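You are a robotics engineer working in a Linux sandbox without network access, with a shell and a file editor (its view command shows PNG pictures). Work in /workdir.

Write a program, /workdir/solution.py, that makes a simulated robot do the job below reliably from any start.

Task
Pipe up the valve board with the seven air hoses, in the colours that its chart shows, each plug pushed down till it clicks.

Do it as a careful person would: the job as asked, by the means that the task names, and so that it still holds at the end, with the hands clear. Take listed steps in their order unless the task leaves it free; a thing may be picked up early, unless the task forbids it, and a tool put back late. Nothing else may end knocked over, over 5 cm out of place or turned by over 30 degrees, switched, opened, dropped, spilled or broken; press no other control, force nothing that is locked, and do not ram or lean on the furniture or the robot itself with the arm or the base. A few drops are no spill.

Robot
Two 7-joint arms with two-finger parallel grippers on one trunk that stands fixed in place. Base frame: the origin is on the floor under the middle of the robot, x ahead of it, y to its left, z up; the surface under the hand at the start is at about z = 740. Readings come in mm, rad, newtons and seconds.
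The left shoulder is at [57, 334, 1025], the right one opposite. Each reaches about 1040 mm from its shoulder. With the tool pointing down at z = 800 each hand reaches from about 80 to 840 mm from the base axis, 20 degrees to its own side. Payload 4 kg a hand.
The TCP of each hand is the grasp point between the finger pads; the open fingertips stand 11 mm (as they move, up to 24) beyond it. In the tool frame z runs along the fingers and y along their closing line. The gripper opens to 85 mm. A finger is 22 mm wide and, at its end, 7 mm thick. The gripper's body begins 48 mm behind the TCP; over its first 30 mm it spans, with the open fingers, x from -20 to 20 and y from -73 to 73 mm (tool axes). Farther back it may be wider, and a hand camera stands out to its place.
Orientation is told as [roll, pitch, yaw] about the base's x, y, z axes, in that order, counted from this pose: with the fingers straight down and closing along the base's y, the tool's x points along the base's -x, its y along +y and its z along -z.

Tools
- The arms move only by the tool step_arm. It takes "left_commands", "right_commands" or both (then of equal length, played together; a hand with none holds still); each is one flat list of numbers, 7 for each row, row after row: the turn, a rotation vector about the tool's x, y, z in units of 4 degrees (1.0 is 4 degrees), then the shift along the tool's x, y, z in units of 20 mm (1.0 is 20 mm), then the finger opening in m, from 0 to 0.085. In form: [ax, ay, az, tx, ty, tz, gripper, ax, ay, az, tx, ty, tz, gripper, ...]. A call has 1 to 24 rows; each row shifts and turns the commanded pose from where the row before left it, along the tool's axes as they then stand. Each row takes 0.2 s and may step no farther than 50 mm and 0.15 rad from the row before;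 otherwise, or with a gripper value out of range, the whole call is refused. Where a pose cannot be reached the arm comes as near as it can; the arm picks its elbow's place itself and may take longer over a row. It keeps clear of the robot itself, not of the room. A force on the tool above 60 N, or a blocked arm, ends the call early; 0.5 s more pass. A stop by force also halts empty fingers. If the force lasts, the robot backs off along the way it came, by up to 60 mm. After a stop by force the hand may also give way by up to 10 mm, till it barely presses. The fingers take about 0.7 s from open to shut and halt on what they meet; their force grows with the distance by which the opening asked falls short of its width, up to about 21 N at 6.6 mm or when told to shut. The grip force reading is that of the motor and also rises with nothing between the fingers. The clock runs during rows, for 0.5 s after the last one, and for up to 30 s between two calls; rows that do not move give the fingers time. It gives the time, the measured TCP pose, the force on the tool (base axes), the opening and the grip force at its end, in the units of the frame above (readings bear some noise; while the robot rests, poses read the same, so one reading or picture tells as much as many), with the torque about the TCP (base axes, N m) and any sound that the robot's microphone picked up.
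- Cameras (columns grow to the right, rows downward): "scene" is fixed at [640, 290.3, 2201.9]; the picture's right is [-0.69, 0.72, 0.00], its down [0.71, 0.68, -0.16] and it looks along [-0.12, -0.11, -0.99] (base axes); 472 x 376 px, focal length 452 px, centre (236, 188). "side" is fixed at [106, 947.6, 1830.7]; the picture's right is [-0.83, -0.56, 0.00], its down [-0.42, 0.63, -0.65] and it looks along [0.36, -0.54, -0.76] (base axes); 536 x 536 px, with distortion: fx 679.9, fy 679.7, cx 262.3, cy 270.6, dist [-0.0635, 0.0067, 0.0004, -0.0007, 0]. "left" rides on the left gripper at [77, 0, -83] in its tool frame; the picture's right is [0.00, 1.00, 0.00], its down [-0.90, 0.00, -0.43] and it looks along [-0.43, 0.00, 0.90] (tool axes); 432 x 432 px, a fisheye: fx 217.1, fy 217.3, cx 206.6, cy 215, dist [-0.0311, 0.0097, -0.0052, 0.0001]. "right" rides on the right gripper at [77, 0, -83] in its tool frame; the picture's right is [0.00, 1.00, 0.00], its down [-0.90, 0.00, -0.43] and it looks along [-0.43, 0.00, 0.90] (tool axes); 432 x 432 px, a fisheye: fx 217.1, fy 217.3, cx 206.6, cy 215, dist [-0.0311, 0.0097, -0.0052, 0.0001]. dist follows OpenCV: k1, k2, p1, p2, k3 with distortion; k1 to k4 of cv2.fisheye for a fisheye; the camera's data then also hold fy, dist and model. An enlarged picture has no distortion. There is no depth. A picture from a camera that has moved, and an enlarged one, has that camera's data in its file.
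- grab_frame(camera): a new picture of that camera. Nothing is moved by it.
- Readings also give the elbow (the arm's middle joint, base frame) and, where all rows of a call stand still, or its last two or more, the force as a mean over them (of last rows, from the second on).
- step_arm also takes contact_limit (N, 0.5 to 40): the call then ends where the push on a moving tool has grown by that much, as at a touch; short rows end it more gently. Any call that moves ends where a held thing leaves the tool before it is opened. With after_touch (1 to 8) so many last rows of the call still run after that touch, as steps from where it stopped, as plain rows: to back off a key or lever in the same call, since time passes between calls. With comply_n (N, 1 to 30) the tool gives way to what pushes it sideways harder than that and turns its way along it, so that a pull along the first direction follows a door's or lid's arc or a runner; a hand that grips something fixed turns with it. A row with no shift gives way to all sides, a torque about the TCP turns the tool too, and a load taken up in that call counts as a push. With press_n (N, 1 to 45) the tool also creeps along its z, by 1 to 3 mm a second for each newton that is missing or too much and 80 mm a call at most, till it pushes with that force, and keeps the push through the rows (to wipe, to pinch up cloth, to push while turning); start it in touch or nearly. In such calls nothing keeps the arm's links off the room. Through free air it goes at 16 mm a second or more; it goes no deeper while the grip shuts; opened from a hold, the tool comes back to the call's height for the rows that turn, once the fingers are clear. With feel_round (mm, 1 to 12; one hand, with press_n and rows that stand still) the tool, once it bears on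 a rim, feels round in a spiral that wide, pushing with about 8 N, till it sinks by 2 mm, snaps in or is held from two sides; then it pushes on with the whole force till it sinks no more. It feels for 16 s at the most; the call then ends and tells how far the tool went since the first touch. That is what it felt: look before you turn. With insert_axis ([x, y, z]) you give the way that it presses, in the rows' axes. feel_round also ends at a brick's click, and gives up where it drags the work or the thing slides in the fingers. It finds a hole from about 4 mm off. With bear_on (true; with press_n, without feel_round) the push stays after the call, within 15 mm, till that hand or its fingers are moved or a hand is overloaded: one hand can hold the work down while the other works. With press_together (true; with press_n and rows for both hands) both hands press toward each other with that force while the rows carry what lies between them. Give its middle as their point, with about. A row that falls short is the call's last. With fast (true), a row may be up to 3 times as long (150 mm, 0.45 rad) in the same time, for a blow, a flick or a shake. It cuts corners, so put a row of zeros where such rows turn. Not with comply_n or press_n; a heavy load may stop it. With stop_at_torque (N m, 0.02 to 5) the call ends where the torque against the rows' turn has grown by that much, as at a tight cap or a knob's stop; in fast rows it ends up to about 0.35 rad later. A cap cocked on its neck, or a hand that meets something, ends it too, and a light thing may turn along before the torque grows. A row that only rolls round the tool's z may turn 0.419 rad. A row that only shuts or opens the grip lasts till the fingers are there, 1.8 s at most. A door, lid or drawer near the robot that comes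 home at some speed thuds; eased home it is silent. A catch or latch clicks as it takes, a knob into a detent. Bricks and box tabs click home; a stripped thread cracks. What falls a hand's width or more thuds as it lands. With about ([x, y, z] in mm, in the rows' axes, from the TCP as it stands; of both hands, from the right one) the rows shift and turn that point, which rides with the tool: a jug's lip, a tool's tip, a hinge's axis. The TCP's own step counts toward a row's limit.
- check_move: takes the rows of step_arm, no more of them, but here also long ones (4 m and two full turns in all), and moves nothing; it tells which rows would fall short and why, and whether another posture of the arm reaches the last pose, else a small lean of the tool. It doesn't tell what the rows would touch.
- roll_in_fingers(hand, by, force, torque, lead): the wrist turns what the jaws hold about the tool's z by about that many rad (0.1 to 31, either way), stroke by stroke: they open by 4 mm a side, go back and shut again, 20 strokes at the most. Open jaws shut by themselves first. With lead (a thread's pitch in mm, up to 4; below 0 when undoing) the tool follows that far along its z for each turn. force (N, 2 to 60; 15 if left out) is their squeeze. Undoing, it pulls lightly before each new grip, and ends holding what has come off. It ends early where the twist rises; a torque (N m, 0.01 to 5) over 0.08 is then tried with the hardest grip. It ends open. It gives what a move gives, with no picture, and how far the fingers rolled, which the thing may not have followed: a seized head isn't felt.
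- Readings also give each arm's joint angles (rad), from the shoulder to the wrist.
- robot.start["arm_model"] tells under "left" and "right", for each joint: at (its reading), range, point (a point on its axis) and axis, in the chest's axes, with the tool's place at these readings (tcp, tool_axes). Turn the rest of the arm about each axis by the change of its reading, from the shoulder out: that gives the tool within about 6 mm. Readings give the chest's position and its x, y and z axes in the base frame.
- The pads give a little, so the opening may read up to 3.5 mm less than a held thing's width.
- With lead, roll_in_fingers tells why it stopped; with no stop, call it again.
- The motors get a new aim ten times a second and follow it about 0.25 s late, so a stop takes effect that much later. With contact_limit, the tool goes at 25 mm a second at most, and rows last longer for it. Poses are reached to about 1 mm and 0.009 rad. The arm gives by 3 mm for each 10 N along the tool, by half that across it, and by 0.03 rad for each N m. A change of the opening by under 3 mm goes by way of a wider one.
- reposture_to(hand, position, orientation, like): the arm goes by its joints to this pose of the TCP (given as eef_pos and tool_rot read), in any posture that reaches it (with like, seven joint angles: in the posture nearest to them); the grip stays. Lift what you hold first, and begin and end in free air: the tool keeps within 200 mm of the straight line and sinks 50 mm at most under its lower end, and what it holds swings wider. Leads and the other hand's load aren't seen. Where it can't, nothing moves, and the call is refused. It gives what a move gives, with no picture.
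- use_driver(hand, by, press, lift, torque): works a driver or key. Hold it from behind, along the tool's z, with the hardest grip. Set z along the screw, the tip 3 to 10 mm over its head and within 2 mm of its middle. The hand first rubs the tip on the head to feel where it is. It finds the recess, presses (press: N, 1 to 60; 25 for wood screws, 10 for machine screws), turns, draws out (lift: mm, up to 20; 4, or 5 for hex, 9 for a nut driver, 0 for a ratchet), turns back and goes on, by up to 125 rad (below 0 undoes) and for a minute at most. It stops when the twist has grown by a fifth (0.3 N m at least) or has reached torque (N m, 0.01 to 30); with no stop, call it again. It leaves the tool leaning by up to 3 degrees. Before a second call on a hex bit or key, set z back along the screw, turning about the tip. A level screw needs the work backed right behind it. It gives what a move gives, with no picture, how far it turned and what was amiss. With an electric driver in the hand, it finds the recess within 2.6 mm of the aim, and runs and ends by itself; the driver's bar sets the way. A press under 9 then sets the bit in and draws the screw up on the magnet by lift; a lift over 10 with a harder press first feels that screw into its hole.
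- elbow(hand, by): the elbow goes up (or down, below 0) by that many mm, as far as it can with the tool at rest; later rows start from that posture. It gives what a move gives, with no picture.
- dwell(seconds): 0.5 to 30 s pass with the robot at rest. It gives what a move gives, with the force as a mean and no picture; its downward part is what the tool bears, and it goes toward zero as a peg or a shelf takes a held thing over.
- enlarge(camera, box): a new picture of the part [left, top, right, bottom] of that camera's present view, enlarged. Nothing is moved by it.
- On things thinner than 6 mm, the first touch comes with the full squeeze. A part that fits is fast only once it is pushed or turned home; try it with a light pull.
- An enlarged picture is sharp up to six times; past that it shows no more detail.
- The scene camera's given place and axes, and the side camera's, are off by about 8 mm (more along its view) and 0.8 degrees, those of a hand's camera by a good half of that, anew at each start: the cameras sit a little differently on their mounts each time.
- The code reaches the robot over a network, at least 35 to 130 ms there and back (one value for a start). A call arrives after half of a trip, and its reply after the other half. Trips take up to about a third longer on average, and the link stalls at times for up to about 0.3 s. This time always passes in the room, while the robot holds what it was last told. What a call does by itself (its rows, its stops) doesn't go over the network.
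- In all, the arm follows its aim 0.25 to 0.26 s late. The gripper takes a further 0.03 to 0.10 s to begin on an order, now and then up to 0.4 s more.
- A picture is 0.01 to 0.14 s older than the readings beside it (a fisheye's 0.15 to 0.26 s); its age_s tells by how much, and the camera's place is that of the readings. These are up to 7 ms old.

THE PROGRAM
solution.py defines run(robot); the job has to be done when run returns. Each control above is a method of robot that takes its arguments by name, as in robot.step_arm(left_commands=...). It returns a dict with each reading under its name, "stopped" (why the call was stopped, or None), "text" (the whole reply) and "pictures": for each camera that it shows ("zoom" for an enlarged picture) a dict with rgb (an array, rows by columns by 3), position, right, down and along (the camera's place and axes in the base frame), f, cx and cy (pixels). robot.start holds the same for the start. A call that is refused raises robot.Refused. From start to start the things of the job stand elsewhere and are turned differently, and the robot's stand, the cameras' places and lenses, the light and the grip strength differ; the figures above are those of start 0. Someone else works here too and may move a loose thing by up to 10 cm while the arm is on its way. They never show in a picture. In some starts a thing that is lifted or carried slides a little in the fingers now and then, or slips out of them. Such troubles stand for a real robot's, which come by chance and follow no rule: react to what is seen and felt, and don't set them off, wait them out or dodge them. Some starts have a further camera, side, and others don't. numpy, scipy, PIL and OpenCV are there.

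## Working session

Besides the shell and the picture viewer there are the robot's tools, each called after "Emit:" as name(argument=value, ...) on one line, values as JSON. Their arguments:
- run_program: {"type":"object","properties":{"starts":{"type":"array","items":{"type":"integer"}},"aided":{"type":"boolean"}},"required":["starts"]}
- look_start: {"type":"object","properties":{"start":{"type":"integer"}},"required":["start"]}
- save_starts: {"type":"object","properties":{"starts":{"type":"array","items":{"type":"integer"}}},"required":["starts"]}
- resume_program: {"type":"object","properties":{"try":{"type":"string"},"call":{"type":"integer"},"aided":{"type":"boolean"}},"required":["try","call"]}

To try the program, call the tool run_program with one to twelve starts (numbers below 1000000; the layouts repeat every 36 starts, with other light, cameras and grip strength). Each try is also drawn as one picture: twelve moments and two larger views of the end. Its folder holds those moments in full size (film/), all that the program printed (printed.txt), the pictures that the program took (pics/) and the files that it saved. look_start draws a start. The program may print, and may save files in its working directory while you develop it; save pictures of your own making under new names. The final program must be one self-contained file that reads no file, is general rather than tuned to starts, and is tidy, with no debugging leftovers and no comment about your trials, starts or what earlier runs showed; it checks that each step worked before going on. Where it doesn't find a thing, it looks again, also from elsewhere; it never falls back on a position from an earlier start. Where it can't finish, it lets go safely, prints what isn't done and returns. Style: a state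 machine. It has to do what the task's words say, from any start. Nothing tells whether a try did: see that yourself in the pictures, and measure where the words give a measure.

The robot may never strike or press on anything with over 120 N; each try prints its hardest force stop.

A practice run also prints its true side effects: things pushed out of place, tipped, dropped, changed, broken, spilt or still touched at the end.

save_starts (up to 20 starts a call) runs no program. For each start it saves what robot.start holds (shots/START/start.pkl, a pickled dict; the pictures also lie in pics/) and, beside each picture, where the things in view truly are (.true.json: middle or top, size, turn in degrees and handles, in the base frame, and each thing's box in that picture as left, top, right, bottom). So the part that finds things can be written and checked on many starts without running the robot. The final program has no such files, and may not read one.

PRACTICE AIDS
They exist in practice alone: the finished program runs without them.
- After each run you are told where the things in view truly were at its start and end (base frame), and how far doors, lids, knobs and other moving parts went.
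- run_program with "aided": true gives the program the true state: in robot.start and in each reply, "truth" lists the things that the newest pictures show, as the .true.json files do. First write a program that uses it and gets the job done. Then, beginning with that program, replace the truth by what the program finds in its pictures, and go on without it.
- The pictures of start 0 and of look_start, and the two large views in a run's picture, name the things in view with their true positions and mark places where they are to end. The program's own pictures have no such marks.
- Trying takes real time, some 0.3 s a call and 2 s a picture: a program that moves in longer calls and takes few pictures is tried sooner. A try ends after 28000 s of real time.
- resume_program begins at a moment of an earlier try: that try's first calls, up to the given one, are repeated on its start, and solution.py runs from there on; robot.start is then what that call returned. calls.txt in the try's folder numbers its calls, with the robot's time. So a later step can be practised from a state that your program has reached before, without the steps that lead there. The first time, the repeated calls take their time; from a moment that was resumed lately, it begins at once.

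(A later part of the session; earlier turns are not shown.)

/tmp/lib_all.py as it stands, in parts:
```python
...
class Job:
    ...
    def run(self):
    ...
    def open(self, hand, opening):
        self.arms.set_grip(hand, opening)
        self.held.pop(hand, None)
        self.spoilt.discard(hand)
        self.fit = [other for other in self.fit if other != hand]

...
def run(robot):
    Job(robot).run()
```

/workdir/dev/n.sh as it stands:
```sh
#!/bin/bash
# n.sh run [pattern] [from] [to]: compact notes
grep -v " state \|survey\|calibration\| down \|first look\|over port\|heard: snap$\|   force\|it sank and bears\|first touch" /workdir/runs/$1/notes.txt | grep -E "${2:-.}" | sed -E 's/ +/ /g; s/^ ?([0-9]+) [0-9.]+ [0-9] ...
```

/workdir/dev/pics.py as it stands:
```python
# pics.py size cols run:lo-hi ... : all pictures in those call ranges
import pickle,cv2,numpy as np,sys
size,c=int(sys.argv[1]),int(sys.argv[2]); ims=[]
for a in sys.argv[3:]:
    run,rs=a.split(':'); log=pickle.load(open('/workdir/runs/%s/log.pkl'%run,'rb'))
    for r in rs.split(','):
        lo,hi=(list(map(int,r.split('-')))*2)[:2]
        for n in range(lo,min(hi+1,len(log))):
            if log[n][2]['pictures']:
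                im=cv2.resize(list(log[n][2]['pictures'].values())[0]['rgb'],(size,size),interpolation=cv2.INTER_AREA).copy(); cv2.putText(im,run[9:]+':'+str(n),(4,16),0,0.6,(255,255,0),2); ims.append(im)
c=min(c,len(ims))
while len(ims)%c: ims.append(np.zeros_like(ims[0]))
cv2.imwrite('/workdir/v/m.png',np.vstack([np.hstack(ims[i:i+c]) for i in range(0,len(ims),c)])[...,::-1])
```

View /workdir/v/m.png

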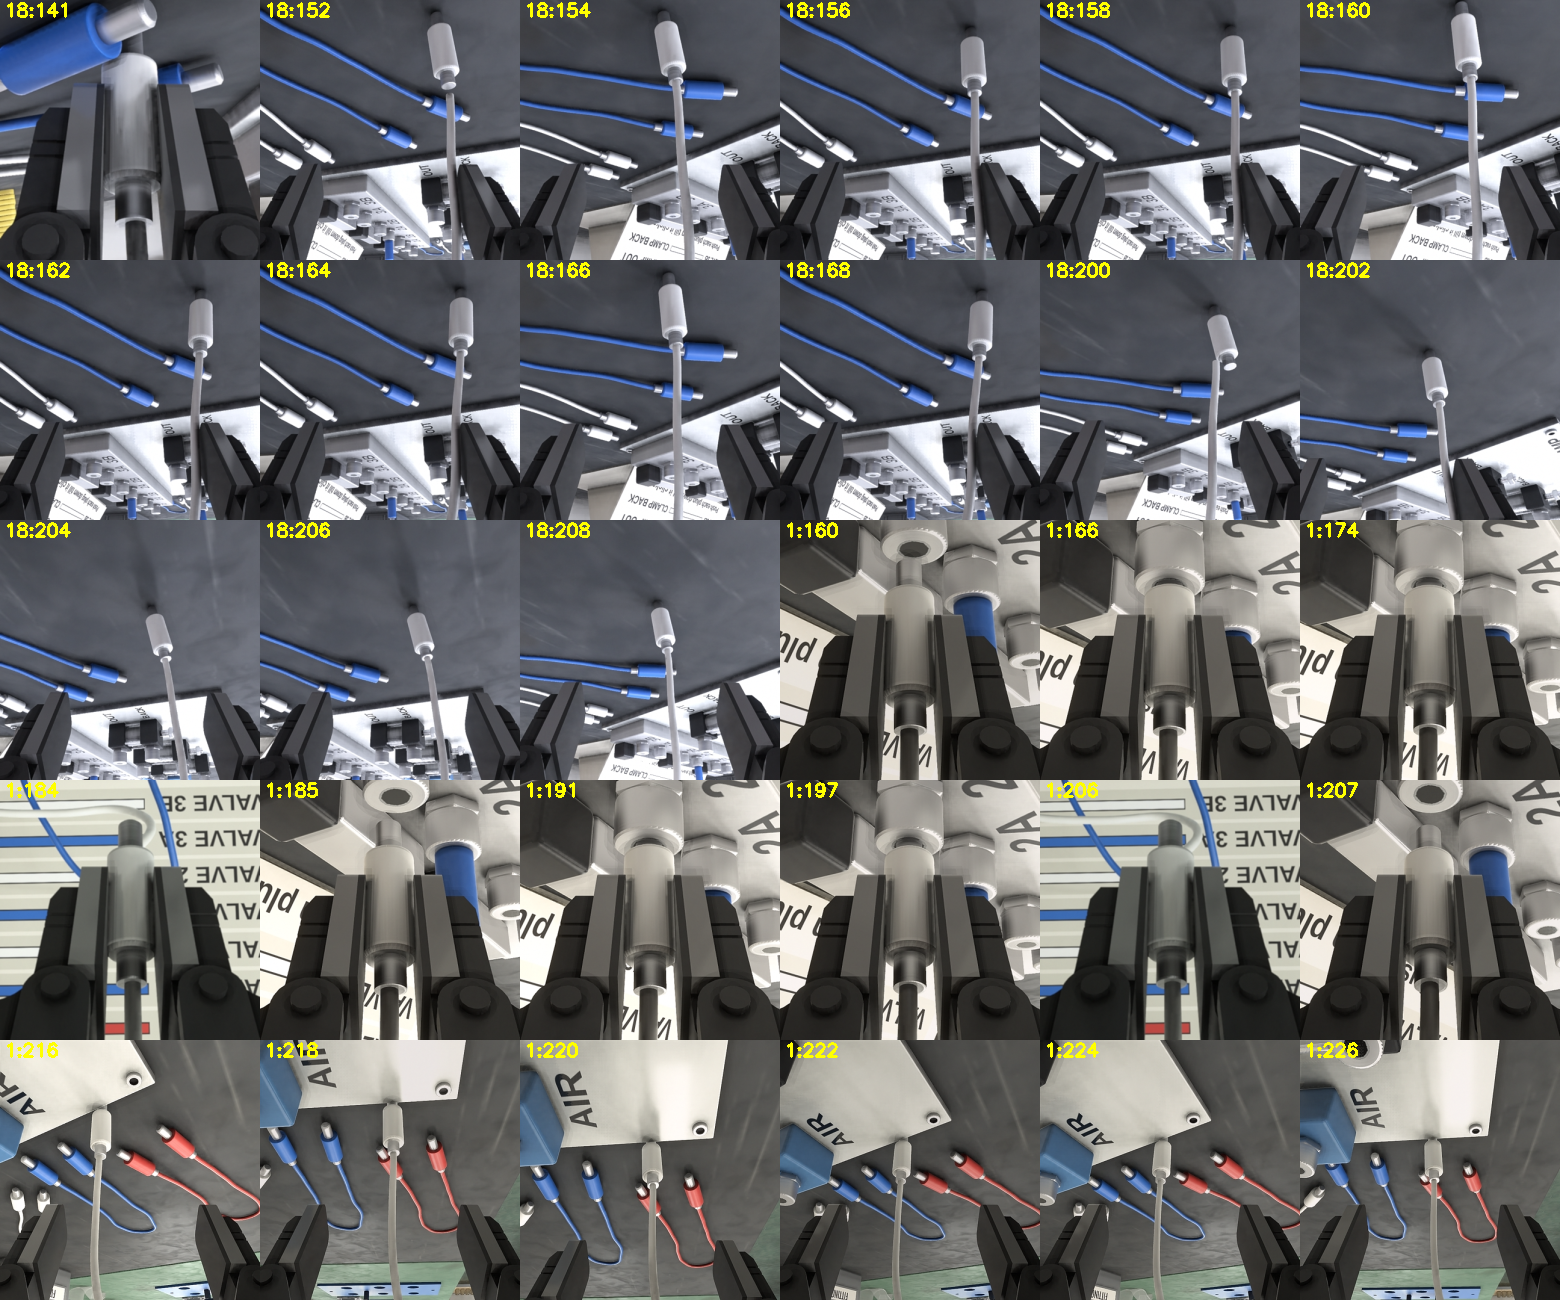

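```bash
cd /workdir; echo 26; W=120 dev/n.sh 029_start26 "." 520 660 | grep -v "elbow\|expected\| line";  W=120 dev/n.sh 029_start26 "." 826 858 | grep -v "expected"; echo 28;  W=120 dev/n.sh 029_start28 "." 20 376 | grep -v "elbow\|expected\|entered\|felt"
```

```text
26
529 taker sees <red [558.6 315.4 754.1] az46 dip88 s0.71> | T-e [ 2.6 0.9 -1.6] tilt 1/2
535 in hand right taken <red [ 5.6 0.5 35. ] az0 dip-54 sl36 s0.74> | T-e [-0. -1. -0.6] tilt 1/5
541 in hand right taken <red [12.5 0.7 29.8] az0 dip-50 sl40 s0.76> | T-e [ 0.6 -1. 0.7] tilt 15/15
544 TROUBLE the right hand has no plug in its fingers
547 hang left [ 563.3 351.4 1153. 0. 55. 113.5] 35.0
558 taker sees <red [538.2 356. 759.7] az68 dip89 s0.45> | T-e [ 1.9 1.2 -7.2] tilt 1/1
560 taker sees <red [537.6 355.4 751.4] az-141 dip84 s0.55> | T-e [-0.5 -0.1 1.1] tilt 6/6
566 in hand right taken <red [ 7.4 0.8 32.9] az0 dip-50 sl40 s0.73> | T-e [ 0.2 -0.8 -1.1] tilt 12/16
572 in hand right taken <red [ 8.3 0.6 32. ] az0 dip-48 sl42 s0.72> | T-e [ 0.3 -1. -0.5] tilt 13/18
577 in hand right taken <red [ 8.6 0.8 32.5] az0 dip-50 sl40 s0.76> | T-e [-0.2 -0.4 -0. ] tilt 12/16
578 TROUBLE the plug does not come to sit well in the fingers
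580 hang left [ 636.6 314.4 1150.3 0. 35. 145. ] 35.0
591 taker sees <red [603.9 347.6 751.7] az99 dip88 s0.53> | T-e [-1.9 -2.3 0.8] tilt 2/2
593 taker sees <red [602.6 346.8 751.4] az177 dip87 s0.99> | T-e [-1.2 -1.8 1.1] tilt 2/3
599 in hand right taken <red [-4.3 1. 39.2] az0 dip-59 sl31 s0.66> | T-e [-0.2 -0.9 -0.7] tilt 3/3
600 TROUBLE the plug does not stand well for taking
602 hang left [ 562. 290.8 1153. 0. 55. 106.5] 10.0
613 taker sees <red [1276. 918.6 260.4] az-159 dip81 s0.02>
615 taker sees <red [709.6 497.1 667.3] az94 dip71 s0.01>
619 taker sees <red [527.4 260.9 761.3] az-97 dip77 s0.25> | T-e [12.3 -1.4 -9.5] tilt 18/13
621 taker sees <red [538. 258.5 751.5] az-112 dip71 s1.00> | T-e [-0.4 0. 0.6] tilt 18/19
626 in hand right taken <red [ 7.2 0.5 33.2] az0 dip-44 sl46 s0.68> | T-e [ 0.7 -0.7 -1.3] tilt 18/25
627 TROUBLE the plug does not stand well for taking
629 hang left [ 511.9 290.5 1153. 0. 55. 106.1] 10.0
640 taker sees <red [510.4 312.2 753.9] az-123 dip90 s0.79> | T-e [ 1.5 -0.3 -1.4] tilt 0/0
645 in hand right taken <red [ 3.6 0.8 36.4] az0 dip-55 sl35 s0.76> | T-e [-0.4 -1.1 -0.3] tilt 3/5
649 in hand right taken <red [ 4.1 0.7 35.1] az0 dip-52 sl38 s0.71> | T-e [ 1.4 -0.4 -0.2] tilt 13/14
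655 in hand right taken <red [ 8.8 0.8 33.5] az0 dip-49 sl41 s0.73> | T-e [ 1.3 -0.8 -0.3] tilt 15/17
656 TROUBLE the plug does not come to sit well in the fingers
658 hang left [ 513.4 351.1 1153. 0. 55. 113.8] 35.0
831 way 10 <white [ 721.5 -174.9 746.5] az80 dip-0 s1.11> right 0
831 line 3B right -290 -10 [-114.9 96.4 190. ]
835 second look <white [ 721.9 -175.8 748.5] az80 dip-4 s0.94>
841 hang right [ 645. -174.3 1152.7 0. 55. -130.4] -10.0
846 elbow left [ 7.4 11.4 12.4 11.4 12.4]
850 taker sees <white [ 602.9 -206.3 753. ] az-177 dip84 s0.81>
855 in hand left taken <white [ 5.9 -0.2 34.5] az0 dip-60 sl30 s0.63>
856 hang left [ 530.2 -175.9 1070.6 0. -30. -10. ] -290.0
857 STOP row 24 (left hand): the arm was blocked
857 TROUBLE row 24 (left hand): the arm was blocked
857 line 3B right -290 -10 [-114.9 96.4 190. ]
857 hang left [ 480.2 -176.2 1070.6 0. -30. -10. ] -290.0
858 STOP row 6 (left hand): the arm was blocked
858 TROUBLE row 6 (left hand): the arm was blocked
858 line 3B right -290 -10 [-114.9 96.4 190. ]
858 hang left [ 480.2 -176.2 1070.6 0. -30. -10. ] -290.0
28
22 way -40 <blue [471.7 281.6 746.5] az-110 dip0 s0.77> left 0
22 line 2A left 280 10 [-76.6 -64.3 225. ]
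26 second look <blue [472.3 282.9 747.5] az-111 dip-2 s0.97> | T-e [-0.5 -0.6 -0.1] tilt 89/92
32 hang left [ 486.5 239.3 1154.3 0. 55. 99.2] 10.0
43 taker sees <blue [436.7 298.1 751.8] az147 dip75 s0.88> | T-e [-1.2 -0.5 0. ] tilt 14/15
47 taker sees <blue [436.1 297.5 752.3] az148 dip76 s0.92> | T-e [-0.5 -0.1 -0.5] tilt 14/14
51 taker sees <blue [436.3 297.7 752.3] az148 dip75 s0.89> | T-e [-0.8 -0.1 -0.4] tilt 14/15
55 taker sees <blue [439.7 296.2 765.1] az-58 dip87 s0.26> | T-e [-0.4 5.3 -0.6] tilt 2/3
59 taker sees <blue [440.8 299.4 760.3] az-57 dip88 s0.66> | T-e [ 1.4 0.2 -0.8] tilt 3/2
61 taker sees <blue [442.2 299.6 759.8] az-78 dip88 s0.87> | T-e [-0.1 -0.1 -0.3] tilt 3/2
63 TROUBLE no plug is seen to stand under the hose
65 line 2A left 280 10 [-76.6 -64.3 225. ]
65 hang left [ 488.6 299.8 1154.3 0. 55. 107.2] 35.0
76 taker sees <blue [492.9 344.3 752.4] az60 dip85 s0.68> | T-e [ 0.6 -0.4 0.2] tilt 6/5
82 in hand right taken <blue [ 7.7 0.3 33.6] az0 dip-59 sl31 s0.70> | T-e [-0.2 -1.1 -0.7] tilt 5/4
83 hang right [ 439.3 283.5 1070.6 0. -30.7 35. ] 305.0
94 taker sees <blue [486.2 318.9 751.1] az28 dip86 s0.95> | T-e [0.5 1.5 1.5] tilt 4/4
100 in hand left taken <blue [ 7.9 -0.3 33.1] az0 dip-61 sl29 s0.71> | T-e [-0. -0. -0.2] tilt 4/5
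104 in hand right 0.06 <blue [ 7.7 0. 33.6] az0 dip-59 sl31 s0.00> | T-e [ 0. -0.5 -1. ] tilt 1/0
105 in hand left -0.05 <blue [ 7.9 -0. 33.1] az0 dip-61 sl29 s0.00> | T-e [-0.6 0.2 -0.7] tilt 0/0
110 pushed 2A [-0.2 0.8 -0. ] heard: snap [-1.1 -0.4 16.6]
117 cylinder RAM OUT -29 -39
120 in hand right -0.0 <blue [ 7.7 0. 33.6] az0 dip-59 sl31 s0.00> | T-e [ 0.4 0.1 -0.1] tilt 1/0
125 pushed RAM OUT [-0. 0.2 -0.5] heard: snap [-2.3 -1.1 19.7]
132 way 0 <white [ 632.6 -257.5 746.5] az130 dip-0 s1.09> right 0
132 line 2B right -270 -10 [-76.6 64.3 225. ]
136 second look <white [ 633.2 -256.7 748. ] az125 dip-3 s0.97>
142 hang right [ 609.4 -209.2 1150.4 0. 35. -134.2] -10.0
152 taker sees <white [ 562.6 -175.7 750.4] az103 dip75 s0.33>
154 taker sees <white [ 560.3 -175.8 751.5] az112 dip73 s0.39>
158 taker sees <white [ 561.8 -175.9 752.1] az108 dip74 s0.52>
160 taker sees <white [ 561. -175.7 751.5] az92 dip75 s0.29>
164 taker sees <white [ 562. -176.2 751.2] az110 dip73 s0.51>
166 taker sees <white [ 566.7 -176.5 748.1] az67 dip77 s0.46>
168 TROUBLE no plug is seen to stand under the hose
170 line 2B right -270 -10 [-76.6 64.3 225. ]
170 hang right [ 537.2 -250.2 1153.6 0. 55. -101.6] -10.0
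181 taker sees <white [ 545.5 -263.7 750.9] az120 dip84 s0.45>
183 taker sees <white [ 546.9 -263.9 749.6] az134 dip82 s0.43>
187 taker sees <white [ 545.7 -264.3 750.7] az133 dip75 s0.49>
189 taker sees <white [ 543.4 -263.9 752.8] az120 dip77 s0.68>
195 in hand left taken <white [ 6.7 -0.2 34. ] az0 dip-64 sl26 s0.73>
196 hang left [ 490.8 -234.9 1071.4 0. -25.9 -35. ] -295.0
207 taker sees <white [ 513.1 -280.4 750.7] az-55 dip86 s0.99>
212 in hand right taken <white [ 8.8 0.2 32.8] az0 dip-61 sl29 s0.76>
216 in hand left -0.04 <white [ 6.7 -0. 34. ] az0 dip-64 sl26 s0.00>
217 in hand right -0.08 <white [ 8.8 0. 32.8] az0 dip-61 sl29 s0.00>
220 pushed 2B [-0.3 -0. -0.4] heard: snap [-2.1 -1.6 15. ]
227 cylinder RAM BACK 17 -33
230 in hand left SLID -0.13 <white [ 6.8 -0. 33.9] az0 dip-64 sl26 s0.00>
234 pushed RAM BACK [-0.4 0. -0.2] heard: snap [ 1.3 -1.2 -0.9]
246 way 27 <white [515.5 299.1 746.5] az-50 dip0 s1.05> left 0
246 line 1B left 270 10 [-114.9 -96.4 190. ]
250 second look <white [514.4 300.4 750.4] az-50 dip-8 s0.85>
255 TROUBLE the left hand has no plug in its fingers
263 way 62 <white [527.1 324.5 746.5] az-20 dip0 s0.95> left 0
263 line 1B left 270 10 [-114.9 -96.4 190. ]
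267 second look <white [526.6 324.9 748.3] az-24 dip-4 s0.86>
271 STOP row 1 (left hand): the held thing left the tool
271 TROUBLE the left hand has no plug in its fingers
280 way 60 <blue [ 461.6 -200.2 746.5] az90 dip-0 s0.72> right 0
280 line 3A right -270 -10 [-114.9 96.4 190. ]
284 second look <blue [ 463.4 -201.1 747.6] az87 dip-2 s1.00> | T-e [ 0.1 -0.4 -1.1] tilt 90/92
290 hang right [ 485.9 -220.1 1152.9 0. 55. -96.8] -10.0
300 taker sees <blue [ 490.4 -244.9 752.3] az49 dip82 s0.75> | T-e [0.7 0.1 0.3] tilt 8/8
304 in hand left taken <blue [ 7. -0. 34.1] az0 dip-50 sl40 s0.74> | T-e [ 0.2 0.3 -0.8] tilt 8/9
310 in hand left taken <blue [ 4. -0.1 34.8] az0 dip-49 sl41 s0.71> | T-e [ 0.9 0.2 -0.6] tilt 16/17
316 in hand left taken <blue [ 6.9 -0.2 32.1] az0 dip-48 sl42 s0.68> | T-e [ 0.1 -0.3 -0.2] tilt 20/19
317 TROUBLE the plug does not come to sit well in the fingers
319 line 3A right -270 -10 [-114.9 96.4 190. ]
319 hang right [ 537.2 -250.3 1152.9 0. 55. -101.6] -10.0
330 taker sees <blue [ 537.8 -269.8 751. ] az76 dip81 s0.97> | T-e [-1.4 0.5 1.7] tilt 8/9
335 in hand left taken <blue [ 5.5 0. 35.1] az0 dip-51 sl39 s0.68> | T-e [ 0.8 -0.1 -1.5] tilt 10/12
340 in hand left taken <blue [ 5.2 -0.2 34. ] az0 dip-50 sl40 s0.65> | T-e [ 1.2 0. -0.8] tilt 17/18
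346 in hand left taken <blue [ 8.2 -0.9 33.9] az0 dip-49 sl41 s0.63> | T-e [ 0.6 0.6 -0.5] tilt 19/18
347 TROUBLE the plug does not come to sit well in the fingers
349 line 3A right -270 -10 [-114.9 96.4 190. ]
349 hang right [ 609. -209.6 1149.6 0. 35. -134.2] -10.0
360 taker sees <blue [ 577.7 -230.1 752. ] az59 dip80 s0.51> | T-e [-0.7 -0.3 0.7] tilt 10/10
362 taker sees <blue [ 578. -230.2 752.5] az59 dip80 s0.69> | T-e [-1. -0.1 0.2] tilt 10/10
366 taker sees <blue [ 578.7 -230.4 750.6] az78 dip83 s0.95> | T-e [-1.4 0.8 2. ] tilt 7/7
372 in hand left taken <blue [ 8.1 -0.3 34. ] az0 dip-57 sl33 s0.71> | T-e [ 0.9 0.6 -1.1] tilt 7/8
373 hang left [ 538.4 -203.2 1070.8 0. -33.1 -35. ] -295.0
374 STOP row 22 (left hand): the arm was blocked
374 TROUBLE row 22 (left hand): the arm was blocked
374 line 3A right -270 -10 [-114.9 96.4 190. ]
374 hang left [ 438.4 -263.2 1070.8 0. -33.1 -35. ] -295.0
375 STOP row 7 (left hand): the arm was blocked
375 TROUBLE row 7 (left hand): the arm was blocked
375 line 3A right -270 -10 [-114.9 96.4 190. ]
375 hang left [ 438.4 -263.2 1070.8 0. -33.1 -35. ] -295.0
376 STOP row 6 (left hand): the arm was blocked
376 TROUBLE row 6 (left hand): the arm was blocked
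376 line 3A right -270 -10 [-114.9 96.4 190. ]
376 hang left [ 438.4 -263.2 1070.8 0. -33.1 -35. ] -295.0
```

```bash
cd /workdir; python3 - <<'E'
import pickle,numpy as np
np.set_printoptions(linewidth=200,suppress=True,precision=2)
for run,lo,hi in(('029_start26',855,859),('029_start28',372,378)):
    log=pickle.load(open('runs/%s/log.pkl'%run,'rb'))
    for n in range(lo,hi+1):
        name,k,r=log[n]
        if 'left_eef_pos' not in r: continue
        print(n,name,len(k.get('left_commands',[]))//7,len(k.get('right_commands',[]))//7)
        for h in('left','right'): print('   ',h,np.array(r[h+'_eef_pos']),np.degrees(r[h+'_tool_rot']).round(),np.array(r[h+'_joint angles']),r[h+'_elbow'],r[h+'_wrist_force'],r[h+'_opening'])
E
python3 - <<'E'
import cv2,numpy as np,glob
ims=[cv2.resize(cv2.imread(f),(708,564)) for f in (sorted(glob.glob('/workdir/runs/029_start26/film/*'))[-1],sorted(glob.glob('/workdir/runs/029_start28/film/*'))[-1])]
cv2.imwrite('/workdir/v/m.png',np.hstack(ims))
E
```

```text
856 step_arm 5 0
    left [ 597.3 -204.6  815.8] [ -1. -24. -10.] [ 0.62  1.18 -0.76  0.92  1.14  1.06  1.91] [382.5, 111.0, 1189.7] [0.0, 0.1, -0.5] 12.6
    right [ 644.2 -175.6 1151.7] [   0.   55. -130.] [-0.51  0.35 -0.58  1.58 -0.79  0.74  1.35] [180.7, -407.2, 1421.9] [0.0, 0.4, -0.4] 12.9
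857 step_arm 24 24
    left [ 536.7 -179.1  990.8] [  5. -21. -12.] [ 0.7   0.96 -0.83  0.77  1.    1.49  2.1 ] [324.3, 115.4, 1269.3] [1.7, -1.2, -5.8] 12.6
    right [ 592.  -264.9  901.9] [ -0. -25.  82.] [ 0.04  0.66  0.28  1.52 -0.69  1.11 -1.16] [320.6, -324.3, 1355.2] [-0.8, 1.8, 4.0] 12.9
858 step_arm 6 6
    left [ 492.9 -177.6  980.1] [  7. -19. -13.] [ 0.72  0.93 -0.83  0.89  0.99  1.49  1.99] [316.8, 115.6, 1281.3] [1.4, -0.1, -8.5] 12.6
    right [ 531.6 -243.7  880.5] [ -0. -30.  72.] [ 0.02  0.55  0.23  1.88 -0.88  0.86 -1.07] [279.6, -333.4, 1383.4] [-0.3, 0.2, 3.5] 12.9
859 step_arm 6 6
    left [ 482.7 -176.   980.5] [  7. -19. -13.] [ 0.72  0.92 -0.84  0.92  0.98  1.49  1.98] [315.5, 118.0, 1283.9] [1.3, -0.2, -8.1] 12.6
    right [ 521.6 -237.9  878.8] [ -1. -31.  71.] [ 0.    0.53  0.2   1.94 -0.94  0.83 -1.02] [274.4, -336.8, 1388.4] [-0.1, 0.5, 2.8] 12.9Traceback (most recent call last):
  File "<stdin>", line 4, in <module>
FileNotFoundError: [Errno 2] No such file or directory: 'runs/029_start28/log.pkl'
```

View /workdir/v/m.png

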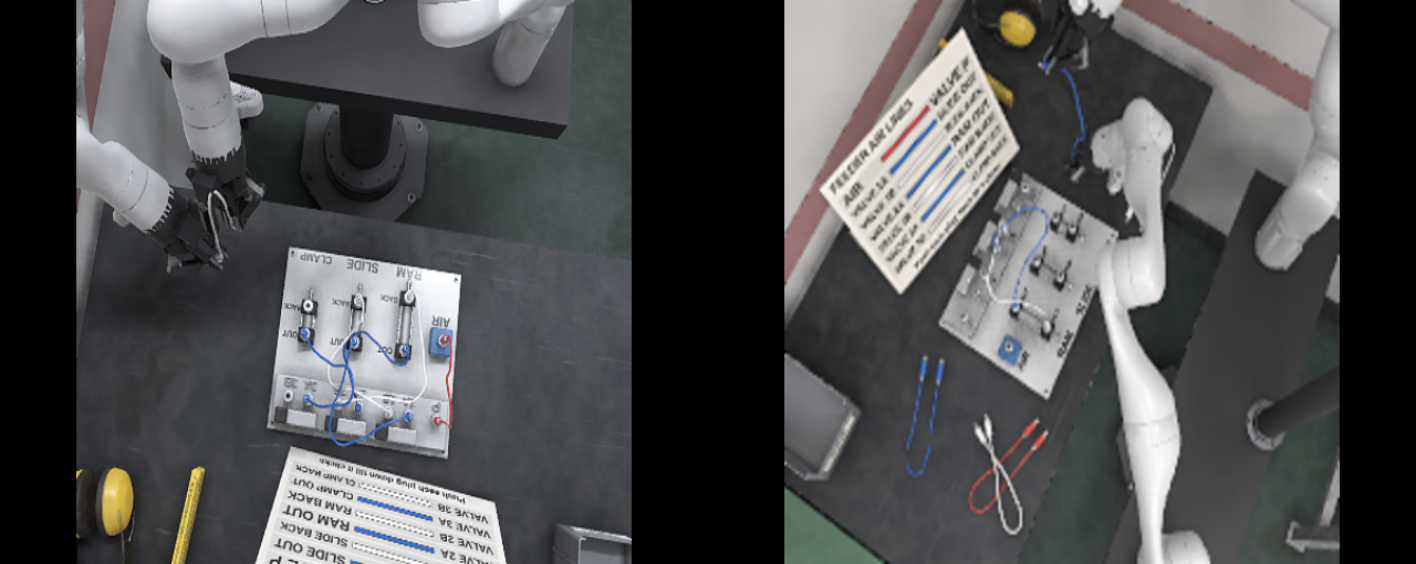

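```bash
cd /workdir; for r in 15 2 26 28; do echo == $r; grep -B8 "has no plug" runs/029_start$r/notes.txt | grep -E "second look| down |no plug|STOP" | sed -E 's/ +/ /g; s/^ ?([0-9]+) [0-9.]+ [0-9]+/\1/' | cut -c1-150; done; python3 - <<'E'
import pickle,numpy as np,re
for s in (15,2,26):
    log=pickle.load(open('runs/029_start%d/log.pkl'%s,'rb'))
    for l in open('runs/029_start%d/notes.txt'%s):
        m=re.match(r' *(\d+).*TROUBLE the (\w+) hand has no plug',l)
        if m:
            n=int(m[1]); print(s,n,[ (log[i][2].get(m[2]+'_opening'),log[i][2].get(m[2]+'_gripper_force')) for i in range(n-2,n+1)])
E
```

```text
== 15
338 TROUBLE the left hand has no plug in its fingers
513 second look <blue [574.9 275.2 748.9] az-69 dip-5 s0.90> | T-e [ 0.2 0.1 -1.9] tilt 90/95
516 down [569.8 288.7 766.9 0. -0. 110.7] [0. 0.7 9.3 0.1 0.1 0.1] [-0.1 -0.2 0.5] True
517 TROUBLE the left hand has no plug in its fingers
530 second look <blue [567.4 253.4 749.3] az-59 dip-6 s0.91> | T-e [-0.5 -0.2 -1.2] tilt 90/96
533 down [560. 265.8 767.3 0. -0. 120.7] [ 0.3 -0.2 9. -0.2 0. -0.1] [-0.3 0.1 1. ] True
534 TROUBLE the left hand has no plug in its fingers
623 second look <blue [571.1 255.8 748.9] az-34 dip-5 s0.96> | T-e [-0.6 -0.2 -0.9] tilt 90/95
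627 down [559.2 263.8 766.9 0. -0. 146. ] [ 0.9 -0. 9.5 0.1 0.1 -0.1] [ 1. -1.2 2.3] True
628 TROUBLE the left hand has no plug in its fingers
641 second look <blue [552.3 240.6 750.7] az-52 dip-9 s0.97> | T-e [-0.2 -0.5 -1. ] tilt 94/99
645 down [544.4 253.1 768.7 5. -0. 128.2] [ 0.3 0. 9.4 -0. 0. 0.2] [0.4 0.3 0. ] True
646 TROUBLE the left hand has no plug in its fingers
661 second look <blue [571.4 257.2 748.6] az-32 dip-4 s0.95> | T-e [-0.7 -0.2 -1.7] tilt 90/94
664 down [559.2 264.8 766.6 0. -0. 148.4] [ 2.1 1.5 8.7 -0.1 -0.1 -0.1] [ 0.3 -0.3 1.1] True
665 TROUBLE the left hand has no plug in its fingers
674 second look <blue [550.3 238.3 751. ] az-54 dip-9 s0.87> | T-e [-0.7 0.5 -1.1] tilt 95/99
678 down [543. 251.2 768.9 5. -0. 125.6] [ 0.6 -0.5 8.2 0.2 -0.4 0.2] [-0.7 -0.6 0.5] True
679 TROUBLE the left hand has no plug in its fingers
696 second look <blue [570.9 259.3 748.8] az-30 dip-5 s0.94> | T-e [ 0. 0.1 -1.8] tilt 90/95
700 down [558.4 266.4 766.8 0. -0. 150.4] [ 1.7 0.5 7.6 0. -0.1 0.1] [0.7 0.1 0.8] True
701 TROUBLE the left hand has no plug in its fingers
710 second look <blue [548.8 238.4 750.8] az-56 dip-9 s0.89> | T-e [-0.4 -0.8 -1. ] tilt 95/99
714 down [544. 253. 768.3 14. -0. 124.4] [-0.2 -1.2 5.3 0.4 0.3 0.3] [-1.8 -0.1 0.5] True
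715 TROUBLE the left hand has no plug in its fingers
== 2
338 TROUBLE the right hand has no plug in its fingers
== 26
126 TROUBLE the left hand has no plug in its fingers
515 TROUBLE the right hand has no plug in its fingers
544 TROUBLE the right hand has no plug in its fingers
== 28
250 second look <white [514.4 300.4 750.4] az-50 dip-8 s0.85>
254 down [505. 311.5 768.4 0. -0. 130.2] [ 0.3 0.7 8.6 -0.4 0.1 -0.1] [-0.6 -0.9 -0.4] True
255 TROUBLE the left hand has no plug in its fingers
267 second look <white [526.6 324.9 748.3] az-24 dip-4 s0.86>
270 down [513.6 330.7 766.3 0. -0. 156. ] [ 0.6 0.3 10.4 0.1 0.3 0.1] [ 0.2 -0.5 1.6] True
271 STOP stopped in row 1 (left hand): the held thing left the tool; the commanded pose is now the measured one
271 TROUBLE the left hand has no plug in its fingers
15 338 [(27.7, 0.1), (27.7, 0.1), (0.0, 17.5)]
15 517 [(20.6, 0.1), (20.6, 0.0), (0.0, 11.9)]
15 534 [(20.8, 0.1), (20.8, 0.0), (0.0, 11.6)]
15 628 [(20.8, 0.1), (20.8, 0.0), (0.0, 17.9)]
15 646 [(21.0, 0.1), (21.0, 0.1), (0.0, 17.9)]
15 665 [(20.7, 0.0), (20.7, 0.0), (0.1, 11.7)]
15 679 [(20.8, 0.1), (20.8, 0.0), (0.0, 11.7)]
15 701 [(21.0, 0.0), (21.0, 0.1), (0.1, 11.5)]
15 715 [(20.8, 0.1), (20.8, 0.0), (0.1, 12.7)]
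2 338 [(27.5, 0.1), (27.5, 0.1), (0.1, 26.9)]
26 126 [(28.3, 0.1), (28.3, 0.1), (0.0, 23.8)]
26 515 [(27.5, 0.2), (27.5, 0.0), (0.2, 24.1)]
26 544 [(27.5, 0.1), (27.5, 0.0), (0.0, 24.0)]
```

```bash
cd /workdir; W=140 dev/n.sh 029_start15 . 315 338;  W=140 dev/n.sh 029_start2 . 315 338; W=140 dev/n.sh 029_start26 . 105 126;  W=140 dev/n.sh 029_start26 . 495 515; python3 dev/pics.py 260 6 029_start15:510-513 029_start15:620-623 029_start15:332-338 029_start2:330-338 029_start26:118-126 029_start26:507-515 029_start26:535-544
```

```text
315 expected <blue [ 560.2 -235.2 750.9] az-180 dip90 s0.00>
317 taker sees <blue [ 591.3 -243.4 752. ] az33 dip78 s0.91> | T-e [-1.2 -0.2 -0.2] tilt 13/12
321 taker sees <blue [ 594.9 -243.4 751.7] az52 dip85 s0.63> | T-e [-3.2 0.2 0.8] tilt 6/5
327 in hand left taken <blue [ 5.3 -0.6 36.1] az0 dip-54 sl36 s0.71> | T-e [ 0.4 0.6 -1.1] tilt 4/6
333 in hand left taken <blue [ 2.4 -0.2 37.2] az0 dip-55 sl35 s0.71> | T-e [ 1.4 -0.2 -1.7] tilt 9/10
338 TROUBLE the left hand has no plug in its fingers
316 expected <blue [559.4 305.1 751.5] az-180 dip90 s0.00>
318 taker sees <blue [573.1 300.4 752.5] az-43 dip80 s0.90> | T-e [0.5 1.2 0.2] tilt 11/10
322 taker sees <blue [574.3 299.1 753.8] az-63 dip87 s0.63> | T-e [ 3. 0.3 -1.3] tilt 4/3
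327 in hand right taken <blue [ 3.3 0.1 35.5] az0 dip-57 sl33 s0.77> | T-e [-0. -0.1 -0.3] tilt 3/5
333 in hand right taken <blue [ 1.5 0.1 35.9] az0 dip-56 sl34 s0.76> | T-e [ 0.2 -0.2 -0.3] tilt 5/8
338 TROUBLE the right hand has no plug in its fingers
111 expected <white [ 485.6 -186.2 751.3] az-180 dip90 s0.00>
113 taker sees <white [ 469.4 -187.5 752.1] az122 dip79 s0.58> | T-e [0.4 0.3 0.6] tilt 9/11
117 taker sees <white [ 469.4 -186.4 751.2] az151 dip78 s0.58> | T-e [-0.5 -0.4 1.6] tilt 5/12
121 taker sees <white [ 471.4 -190.5 754.3] az146 dip84 s0.63> | T-e [1.6 0.1 0.2] tilt 4/6
126 TROUBLE the left hand has no plug in its fingers
498 expected <red [507.9 334. 751.3] az-180 dip90 s0.00>
500 taker sees <red [510. 346.3 751.1] az135 dip89 s0.66> | T-e [-0.1 -1.3 1.4] tilt 1/1
505 in hand right taken <red [ 4.7 0.9 34.5] az0 dip-55 sl35 s0.76> | T-e [-0.5 -0.9 -0.4] tilt 2/5
510 in hand right taken <red [-3.3 0.4 39.4] az0 dip-54 sl36 s0.64> | T-e [ 0.9 -0.1 -1.9] tilt 5/11
515 TROUBLE the right hand has no plug in its fingers
```

View /workdir/v/m.png

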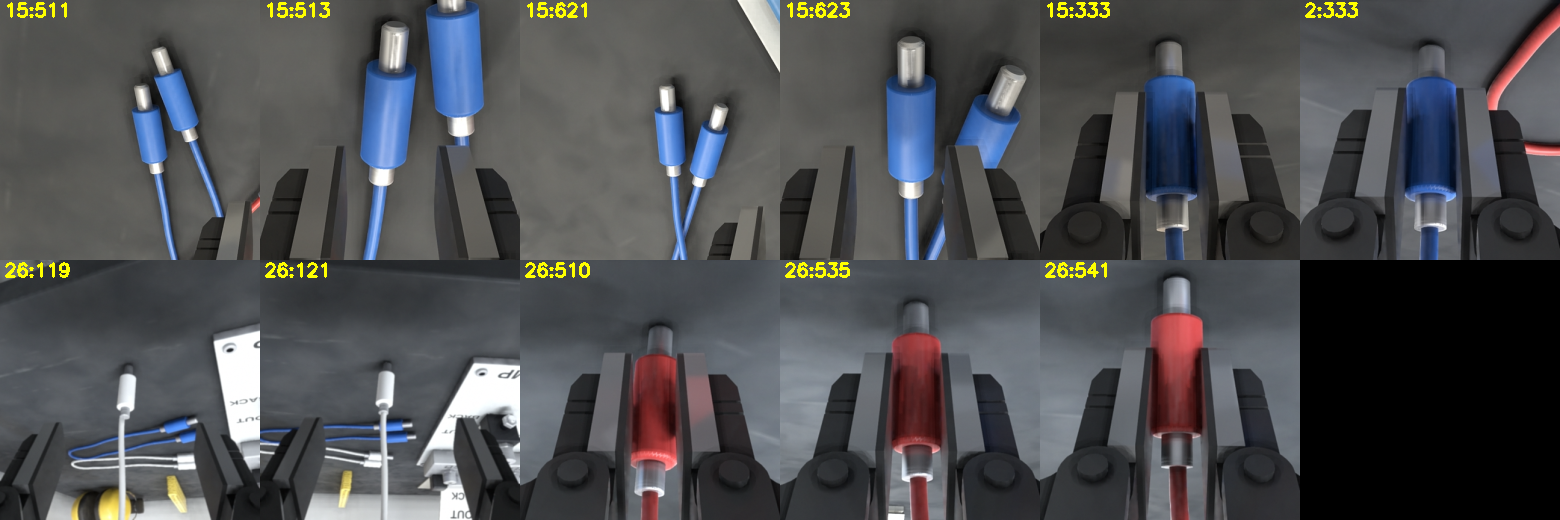

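```bash
cd /workdir; cat dev/lib.py | head -40; sed -n 1,60p src/a_geometry.py; python3 - <<'E'
import pickle,numpy as np
np.set_printoptions(linewidth=200,suppress=True,precision=2)
def show(run,ns,hands=('left','right')):
    log=pickle.load(open('runs/%s/log.pkl'%run,'rb'))
    for n in ns:
        name,k,r=log[n]
        if 'left_eef_pos' not in r: continue
        for h in hands: print(run[4:],n,name[:4],len(k.get(h+'_commands',[]))//7,h[0],np.array(r[h+'_eef_pos']).round(),np.degrees(r[h+'_tool_rot']).round(),np.array(r[h+'_joint angles']),np.round(r[h+'_elbow']),r[h+'_wrist_force'])
show('029_start7',range(82,87))
R=('right',)
show('029_start2',(149,150,167,168),R); show('029_start13',(380,381),R); show('029_start1',(153,154),R); show('029_start18',(188,189,228,229),R)
E
for s in 2 13 1 18; do grep -m1 calibration runs/029_start$s/notes.txt | cut -c1-100; done
```

```text
import glob,pickle,json,time
_src=''.join(open(f).read() for f in sorted(glob.glob('/workdir/src/[a-y]_*.py')))
open('/tmp/lib_all.py','w').write(_src)
exec(compile(_src,'/tmp/lib_all.py','exec'),globals())
def shot(i): return pickle.load(open('/workdir/shots/%d/start.pkl'%i,'rb'))
def tile(ims,n,name='/workdir/v/m.png'):
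    ims=list(ims)
    while len(ims)%n: ims.append(np.zeros_like(ims[0]))
    cv2.imwrite(name,np.vstack([np.hstack(ims[i:i+n]) for i in range(0,len(ims),n)])[...,::-1])
np.set_printoptions(linewidth=200,suppress=True,precision=2)
def views_of(path):
    log=pickle.load(open(path,'rb')); out=[]; last=log[0][2]
    for n,k,r in log:
        if 'left_eef_pos' in r: last=r
        if n in('grab_frame','enlarge') and k['camera'] in HANDS:
            v=View(list(r['pictures'].values())[0],last[k['camera']+'_eef_pos']); v.hand=k['camera']; v.truth=r.get('truth'); v.reading=last; out.append(v)
    return out
def draw(v,plugs,scale=1,im=None):
    im=cv2.resize(v.rgb,None,fx=scale,fy=scale,interpolation=cv2.INTER_CUBIC) if im is None else im
    for p in plugs:
        for u in v.project(body_outline(p,v.position)[0])*scale: cv2.circle(im,(int(u[0]),int(u[1])),1 if scale*v.f>500 else 0,(0,255,0),-1)
        u=v.project(p.at(12))*scale; cv2.circle(im,(int(u[0]),int(u[1])),2,(255,255,0),-1)
    return im
import copy
import itertools

import cv2
import numpy as np
from scipy.optimize import least_squares
from scipy.spatial.transform import Rotation

DEG = np.pi / 180
UP = np.array([0.0, 0.0, 1.0])
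HANDS = ("left", "right")
OTHER = {"left": "right", "right": "left"}
SIDE = {"left": 1, "right": -1}

# The chart, in the order of work: each line's valve port, its other port, its hose's colour, and the hand for the valve.
CHART = [("2A", "RAM OUT", "blue", "left"), ("2B", "RAM BACK", "white", "right"), ("1B", "SLIDE BACK", "white", "left"),
         ("1A", "SLIDE OUT", "blue", "left"), ("3A", "CLAMP OUT", "blue", "right"), ("P", "AIR", "red", "left"),
         ("3B", "CLAMP BACK", "white", "right")]

# The board: x and y from port 2A (x toward the chart), z as in the base frame.
TABLE_Z = 740.0
PLATE_Z = 750.0
PLATE = (-245.0, 45.0, -185.0, 190.0)
PORTS = {"P": (0, 155, 789), "1A": (0, 100, 789), "1B": (0, 60, 789), "2A": (0, 0, 789),
         "2B": (0, -40, 789), "3A": (0, -100, 789), "3B": (0, -140, 789),
         "AIR": (-124, 155.3, 796.7), "RAM OUT": (-99, 80, 799), "RAM BACK": (-184, 80, 799),
         "SLIDE OUT": (-99, -20, 799), "SLIDE BACK": (-164, -20, 799),
         "CLAMP OUT": (-99, -120, 799), "CLAMP BACK": (-144, -120, 799)}
HOLE_R = 4.0
TABLE_FRONT = -315.0
WALL_Y = -610.0

ELBOW_ROOM, WRIST_ROOM = 105.0, 85.0  # what their middles keep from the wall
ARM_ROOM = 170.0  # what the two arms' middles keep from each other
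WRIST = 310.0  # from the TCP back to the wrist
UPPER_ARM, FOREARM = 421.0, 314.0
REACH = 726.0  # the longest way from shoulder to wrist

# The hand camera in the tool frame: its place and its right, down and along axes as columns.
CAMERA_AT = np.array([77.0, 0.0, -83.0])
CAMERA_AXES = np.array([[0, -0.9026, -0.4305], [1, 0, 0], [0, -0.4305, 0.9026]])


def unit(v):
    v = np.asarray(v, float)
    return v / np.linalg.norm(v, axis=-1, keepdims=True)


def length(v):
    return float(np.linalg.norm(v))


def turn(vector):
    return Rotation.from_rotvec(vector).as_matrix()


def turn_vector(matrix):
    return Rotation.from_matrix(matrix).as_rotvec()


start7 82 step 9 l [604.  72. 990.] [  0. -32. -90.] [-0.05  0.69 -0.41  1.26 -0.32  1.1  -1.7 ] [ 325.  348. 1351.] [-0.4, 0.1, 1.2]
start7 82 step 9 r [ 514.   -6. 1215.] [ -0. -36.  10.] [ 0.36  0.27 -0.64  1.24  0.61  1.25  2.31] [ 164. -298. 1432.] [-0.3, -0.8, -0.2]
start7 83 step 20 l [ 481.  361. 1126.] [  0. -17. -90.] [-0.48  0.32 -0.3   1.28 -0.2   1.61 -1.38] [ 171.  395. 1426.] [0.9, -1.0, 0.0]
start7 83 step 20 r [427. 293. 868.] [  0. -30.  10.] [ 1.04  1.01 -0.44  1.01  0.96  1.09  1.64] [ 246.  -27. 1250.] [-0.6, -0.6, -0.7]
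start7 84 step 0 l [ 481.  360. 1126.] [  0. -17. -90.] [-0.48  0.32 -0.3   1.28 -0.2   1.61 -1.38] [ 171.  395. 1426.] [-0.3, -0.2, -0.4]
start7 84 step 1 r [427. 292. 868.] [  0. -30.  10.] [ 1.04  1.01 -0.44  1.02  0.96  1.09  1.64] [ 245.  -27. 1252.] [0.2, 0.6, 0.1]
start7 85 step 0 l [ 481.  360. 1126.] [  0. -17. -90.] [-0.48  0.32 -0.3   1.28 -0.2   1.61 -1.38] [ 171.  395. 1426.] [-0.2, 0.1, 0.2]
start7 85 step 2 r [405. 289. 908.] [  0. -30.  10.] [ 1.06  0.94 -0.45  1.03  0.94  1.15  1.64] [ 228.  -36. 1272.] [-1.0, -0.2, 0.4]
start7 86 step 9 l [ 481.  361. 1080.] [  0. -17. -90.] [-0.49  0.33 -0.29  1.41 -0.2   1.48 -1.34] [ 173.  398. 1424.] [-0.7, 0.6, -0.5]
start7 86 step 0 r [405. 289. 908.] [  0. -30.  10.] [ 1.06  0.94 -0.45  1.03  0.94  1.15  1.64] [ 228.  -37. 1274.] [-0.2, -0.2, 0.3]
start2 150 step 5 r [ 463. -259.  825.] [ -6. -36.  77.] [-0.59  0.65 -0.41  2.19 -1.02  0.45 -0.62] [ 268. -477. 1362.] [0.1, -0.2, -0.2]
start2 168 step 5 r [ 531. -245.  826.] [ -4. -33.  52.] [-0.58  0.71 -0.66  2.15 -1.09  0.05 -1.04] [ 284. -485. 1349.] [-0.4, -0.7, -0.5]
start13 380 repo 0 r [ 472. -250.  817.] [  0.   0. 126.] [ 0.83  0.77  0.99  1.94 -0.83  0.91 -0.35] [ 268. -118. 1326.] [0.2, -0.1, 0.0]
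start13 381 step 24 r [ 444. -213. 1053.] [   1.   32. -151.] [ 1.58 -0.37  1.07  2.11  0.48  0.69 -0.24] [  70. -477. 1420.] [-0.2, 0.6, 0.2]
start1 153 step 5 r [ 550. -253.  815.] [ -3. -31.  37.] [-0.08  0.6  -0.1   2.17 -2.02  0.24 -0.52] [ 299. -356. 1372.] [-0.2, -0.5, 0.3]
start1 154 step 19 r [ 547. -239.  832.] [ -3. -30.  40.] [-0.34  0.62 -0.48  2.13 -1.88  0.01 -0.58] [ 286. -416. 1370.] [0.5, 0.2, 0.4]
start18 189 step 2 r [ 470. -272.  827.] [ -0. -35.  71.] [-0.58  0.66 -0.37  2.11 -0.85  0.53 -0.86] [ 271. -473. 1362.] [0.2, -0.1, -0.3]
start18 228 step 2 r [ 560. -236.  823.] [ -1. -35.  46.] [-0.55  0.76 -0.67  2.08 -1.07  0.02 -1.16] [ 298. -485. 1330.] [0.6, -0.4, 0.2]
start18 229 step 6 r [ 568. -232.  822.] [ -2. -35.  47.] [-0.54  0.77 -0.68  2.07 -1.06 -0.01 -1.16] [ 308. -486. 1329.] [-0.3, 0.6, 0.8]
  8  18.7   13 calibration left 31 [704.2  60.1  -0.6] 0.28 [ 74.3  -1.  -82.2] 0.77
  8  19.2   13 calibration left 30 [654.4  59.9  -1.6] 0.0 [ 74.3  -3.  -77. ] 0.63
  9  31.8   18 calibration left 31 [754.  109.8  -1.3] 0.16 [ 80.5  -1.8 -87.4] 0.89
  9  23.4   14 calibration left 25 [704.9  60.4  -0.2] 0.05 [ 71.7  -4.3 -70.4] 0.81
```

```bash
cd /workdir; sed -n 60,171p src/a_geometry.py; grep " state " runs/029_start2/notes.txt | head -8; ls old dev
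```

```text
def angle_between(a, b):
    return float(np.degrees(np.arccos(np.clip(unit(a) @ unit(b), -1, 1))))


def heading(degrees):
    return np.array([np.cos(degrees * DEG), np.sin(degrees * DEG), 0.0])


def azimuth(v):
    return float(np.degrees(np.arctan2(v[1], v[0])))


def tool_axes(angles):
    """The tool's axes for [roll, pitch, yaw] in degrees."""
    return Rotation.from_euler("xyz", angles, degrees=True).as_matrix() * [-1, 1, -1]


def pose(point, pitch, yaw, tool_point=(0, 0, 0), roll=0.0):
    """The pose [x, y, z, roll, pitch, yaw] that brings a point of the tool to a point of the room."""
    angles = [roll, pitch, yaw]
    return np.r_[np.asarray(point, float) - tool_axes(angles) @ tool_point, angles]


def shifted(q, by):
    return q + np.r_[by, 0, 0, 0]


def wrist(q):
    return q[:3] - WRIST * tool_axes(q[3:])[:, 2]


class Board:
    """Where the valve board lies."""

    def __init__(self, x, y, yaw, z=0.0):
        self.origin = np.array([x, y, z], float)
        self.yaw = yaw
        self.axes = turn(UP * yaw * DEG)

    def to_base(self, points):
        return np.asarray(points, float) @ self.axes.T + self.origin

    def to_board(self, points):
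        return (np.asarray(points, float) - self.origin) @ self.axes

    def port(self, name):
        return self.to_base(PORTS[name])

    def covers(self, points):
        x, y, _ = np.moveaxis(self.to_board(points), -1, 0)
        return (x > PLATE[0]) & (x < PLATE[1]) & (y > PLATE[2]) & (y < PLATE[3])

    def floor(self, points):
        """The height of the table or the plate under points."""
        return np.where(self.covers(points), PLATE_Z, TABLE_Z)


class View:
    """A hand camera's picture with the tool pose that it was taken from."""

    def __init__(self, picture, tcp, mount=(CAMERA_AT, CAMERA_AXES)):
        self.picture = picture
        self.rgb = picture["rgb"]
        self.f = picture["f"]
        self.focal = np.array([picture["f"], picture.get("fy", picture["f"])])
        self.centre = np.array([picture["cx"], picture["cy"]])
        self.fisheye = picture.get("model") == "fisheye"
        self.tcp = np.asarray(tcp, float)
        self.tool = np.column_stack([picture[k] for k in ("right", "down", "along")]) @ CAMERA_AXES.T
        self.position = self.tcp + self.tool @ mount[0]
        self.axes = self.tool @ mount[1]

    def mounted(self, mount):
        return View(self.picture, self.tcp, mount)

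    def project(self, points):
        d = (np.asarray(points, float) - self.position) @ self.axes
        if not self.fisheye:
            return self.centre + self.focal * d[..., :2] / np.maximum(d[..., 2:], 1e-3)
        r = np.maximum(np.hypot(d[..., 0], d[..., 1]), 1e-9)
        t = np.minimum(np.arctan2(r, d[..., 2]), 1.5)
        bent = t * np.polyval(np.r_[self.picture["dist"][::-1], 1], t * t)
        return self.centre + self.focal * d[..., :2] * (bent / r)[..., None]

    def shows(self, pixels, margin=2):
        height, width = self.rgb.shape[:2]
        inside = np.all((pixels >= margin) & (pixels <= np.array([width, height]) - 1 - margin), axis=-1)
        if self.fisheye:
            inside &= np.linalg.norm(pixels - self.centre, axis=-1) < 0.5 * width
        return inside

    def past_fingers(self, points):
        """Whether points are seen clear of the hand's own fingers."""
        d = (points - self.position) @ self.tool
        return d[..., 0] > -0.57 * d[..., 2]

    def in_tool_frame(self):
        view = copy.copy(self)
        view.position, view.axes = (self.position - self.tcp) @ self.tool, self.tool.T @ self.axes
        return view

    def sample(self, image, pixels):
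        """Values of an image of this view at an array (rows, columns, 2) of pixel places."""
        places = (pixels - 0.5).astype(np.float32)
        return cv2.remap(image, places[..., 0], places[..., 1], cv2.INTER_LINEAR, borderMode=cv2.BORDER_REPLICATE)


def level_grid(low, high, z, cell):
    """Points of a level plane; rows run along x and columns along y."""
    x, y = np.meshgrid(np.arange(low[0], high[0], cell), np.arange(low[1], high[1], cell), indexing="ij")
    return np.dstack([x, y, np.full_like(x, z, dtype=float)])
  0   0.0    0 state locate_board
  2   6.8    3 state calibrate
 16  38.8   26 state decide
 16  38.8   26 state find_plug
 19  38.8   32 state pick
 29  52.6   41 state decide
 29  52.6   41 state hang
 31  60.0   52 state take
dev:
all.sh
an1.py
an2.py
an3.py
ba.pkl
base.py
base2.py
boards.pkl
common.py
e1.py
e2.py
e3.py
ed.py
fake.py
h1.py
h2.py
h3.py
h4.py
h5.py
h6.py
h7.py
hang.py
hooks.py
ik1.py
lay.py
lib.py
mosaic.py
n.sh
obs.pkl
p1.py
p2.py
p3.py
p4.py
pics.py
show.py
t1.py
t2.py
t3.py
t4.py
t5.py
t6.py
x1.py
x2.py
x3.py
x4.py

old:
src_handover
src_together
```

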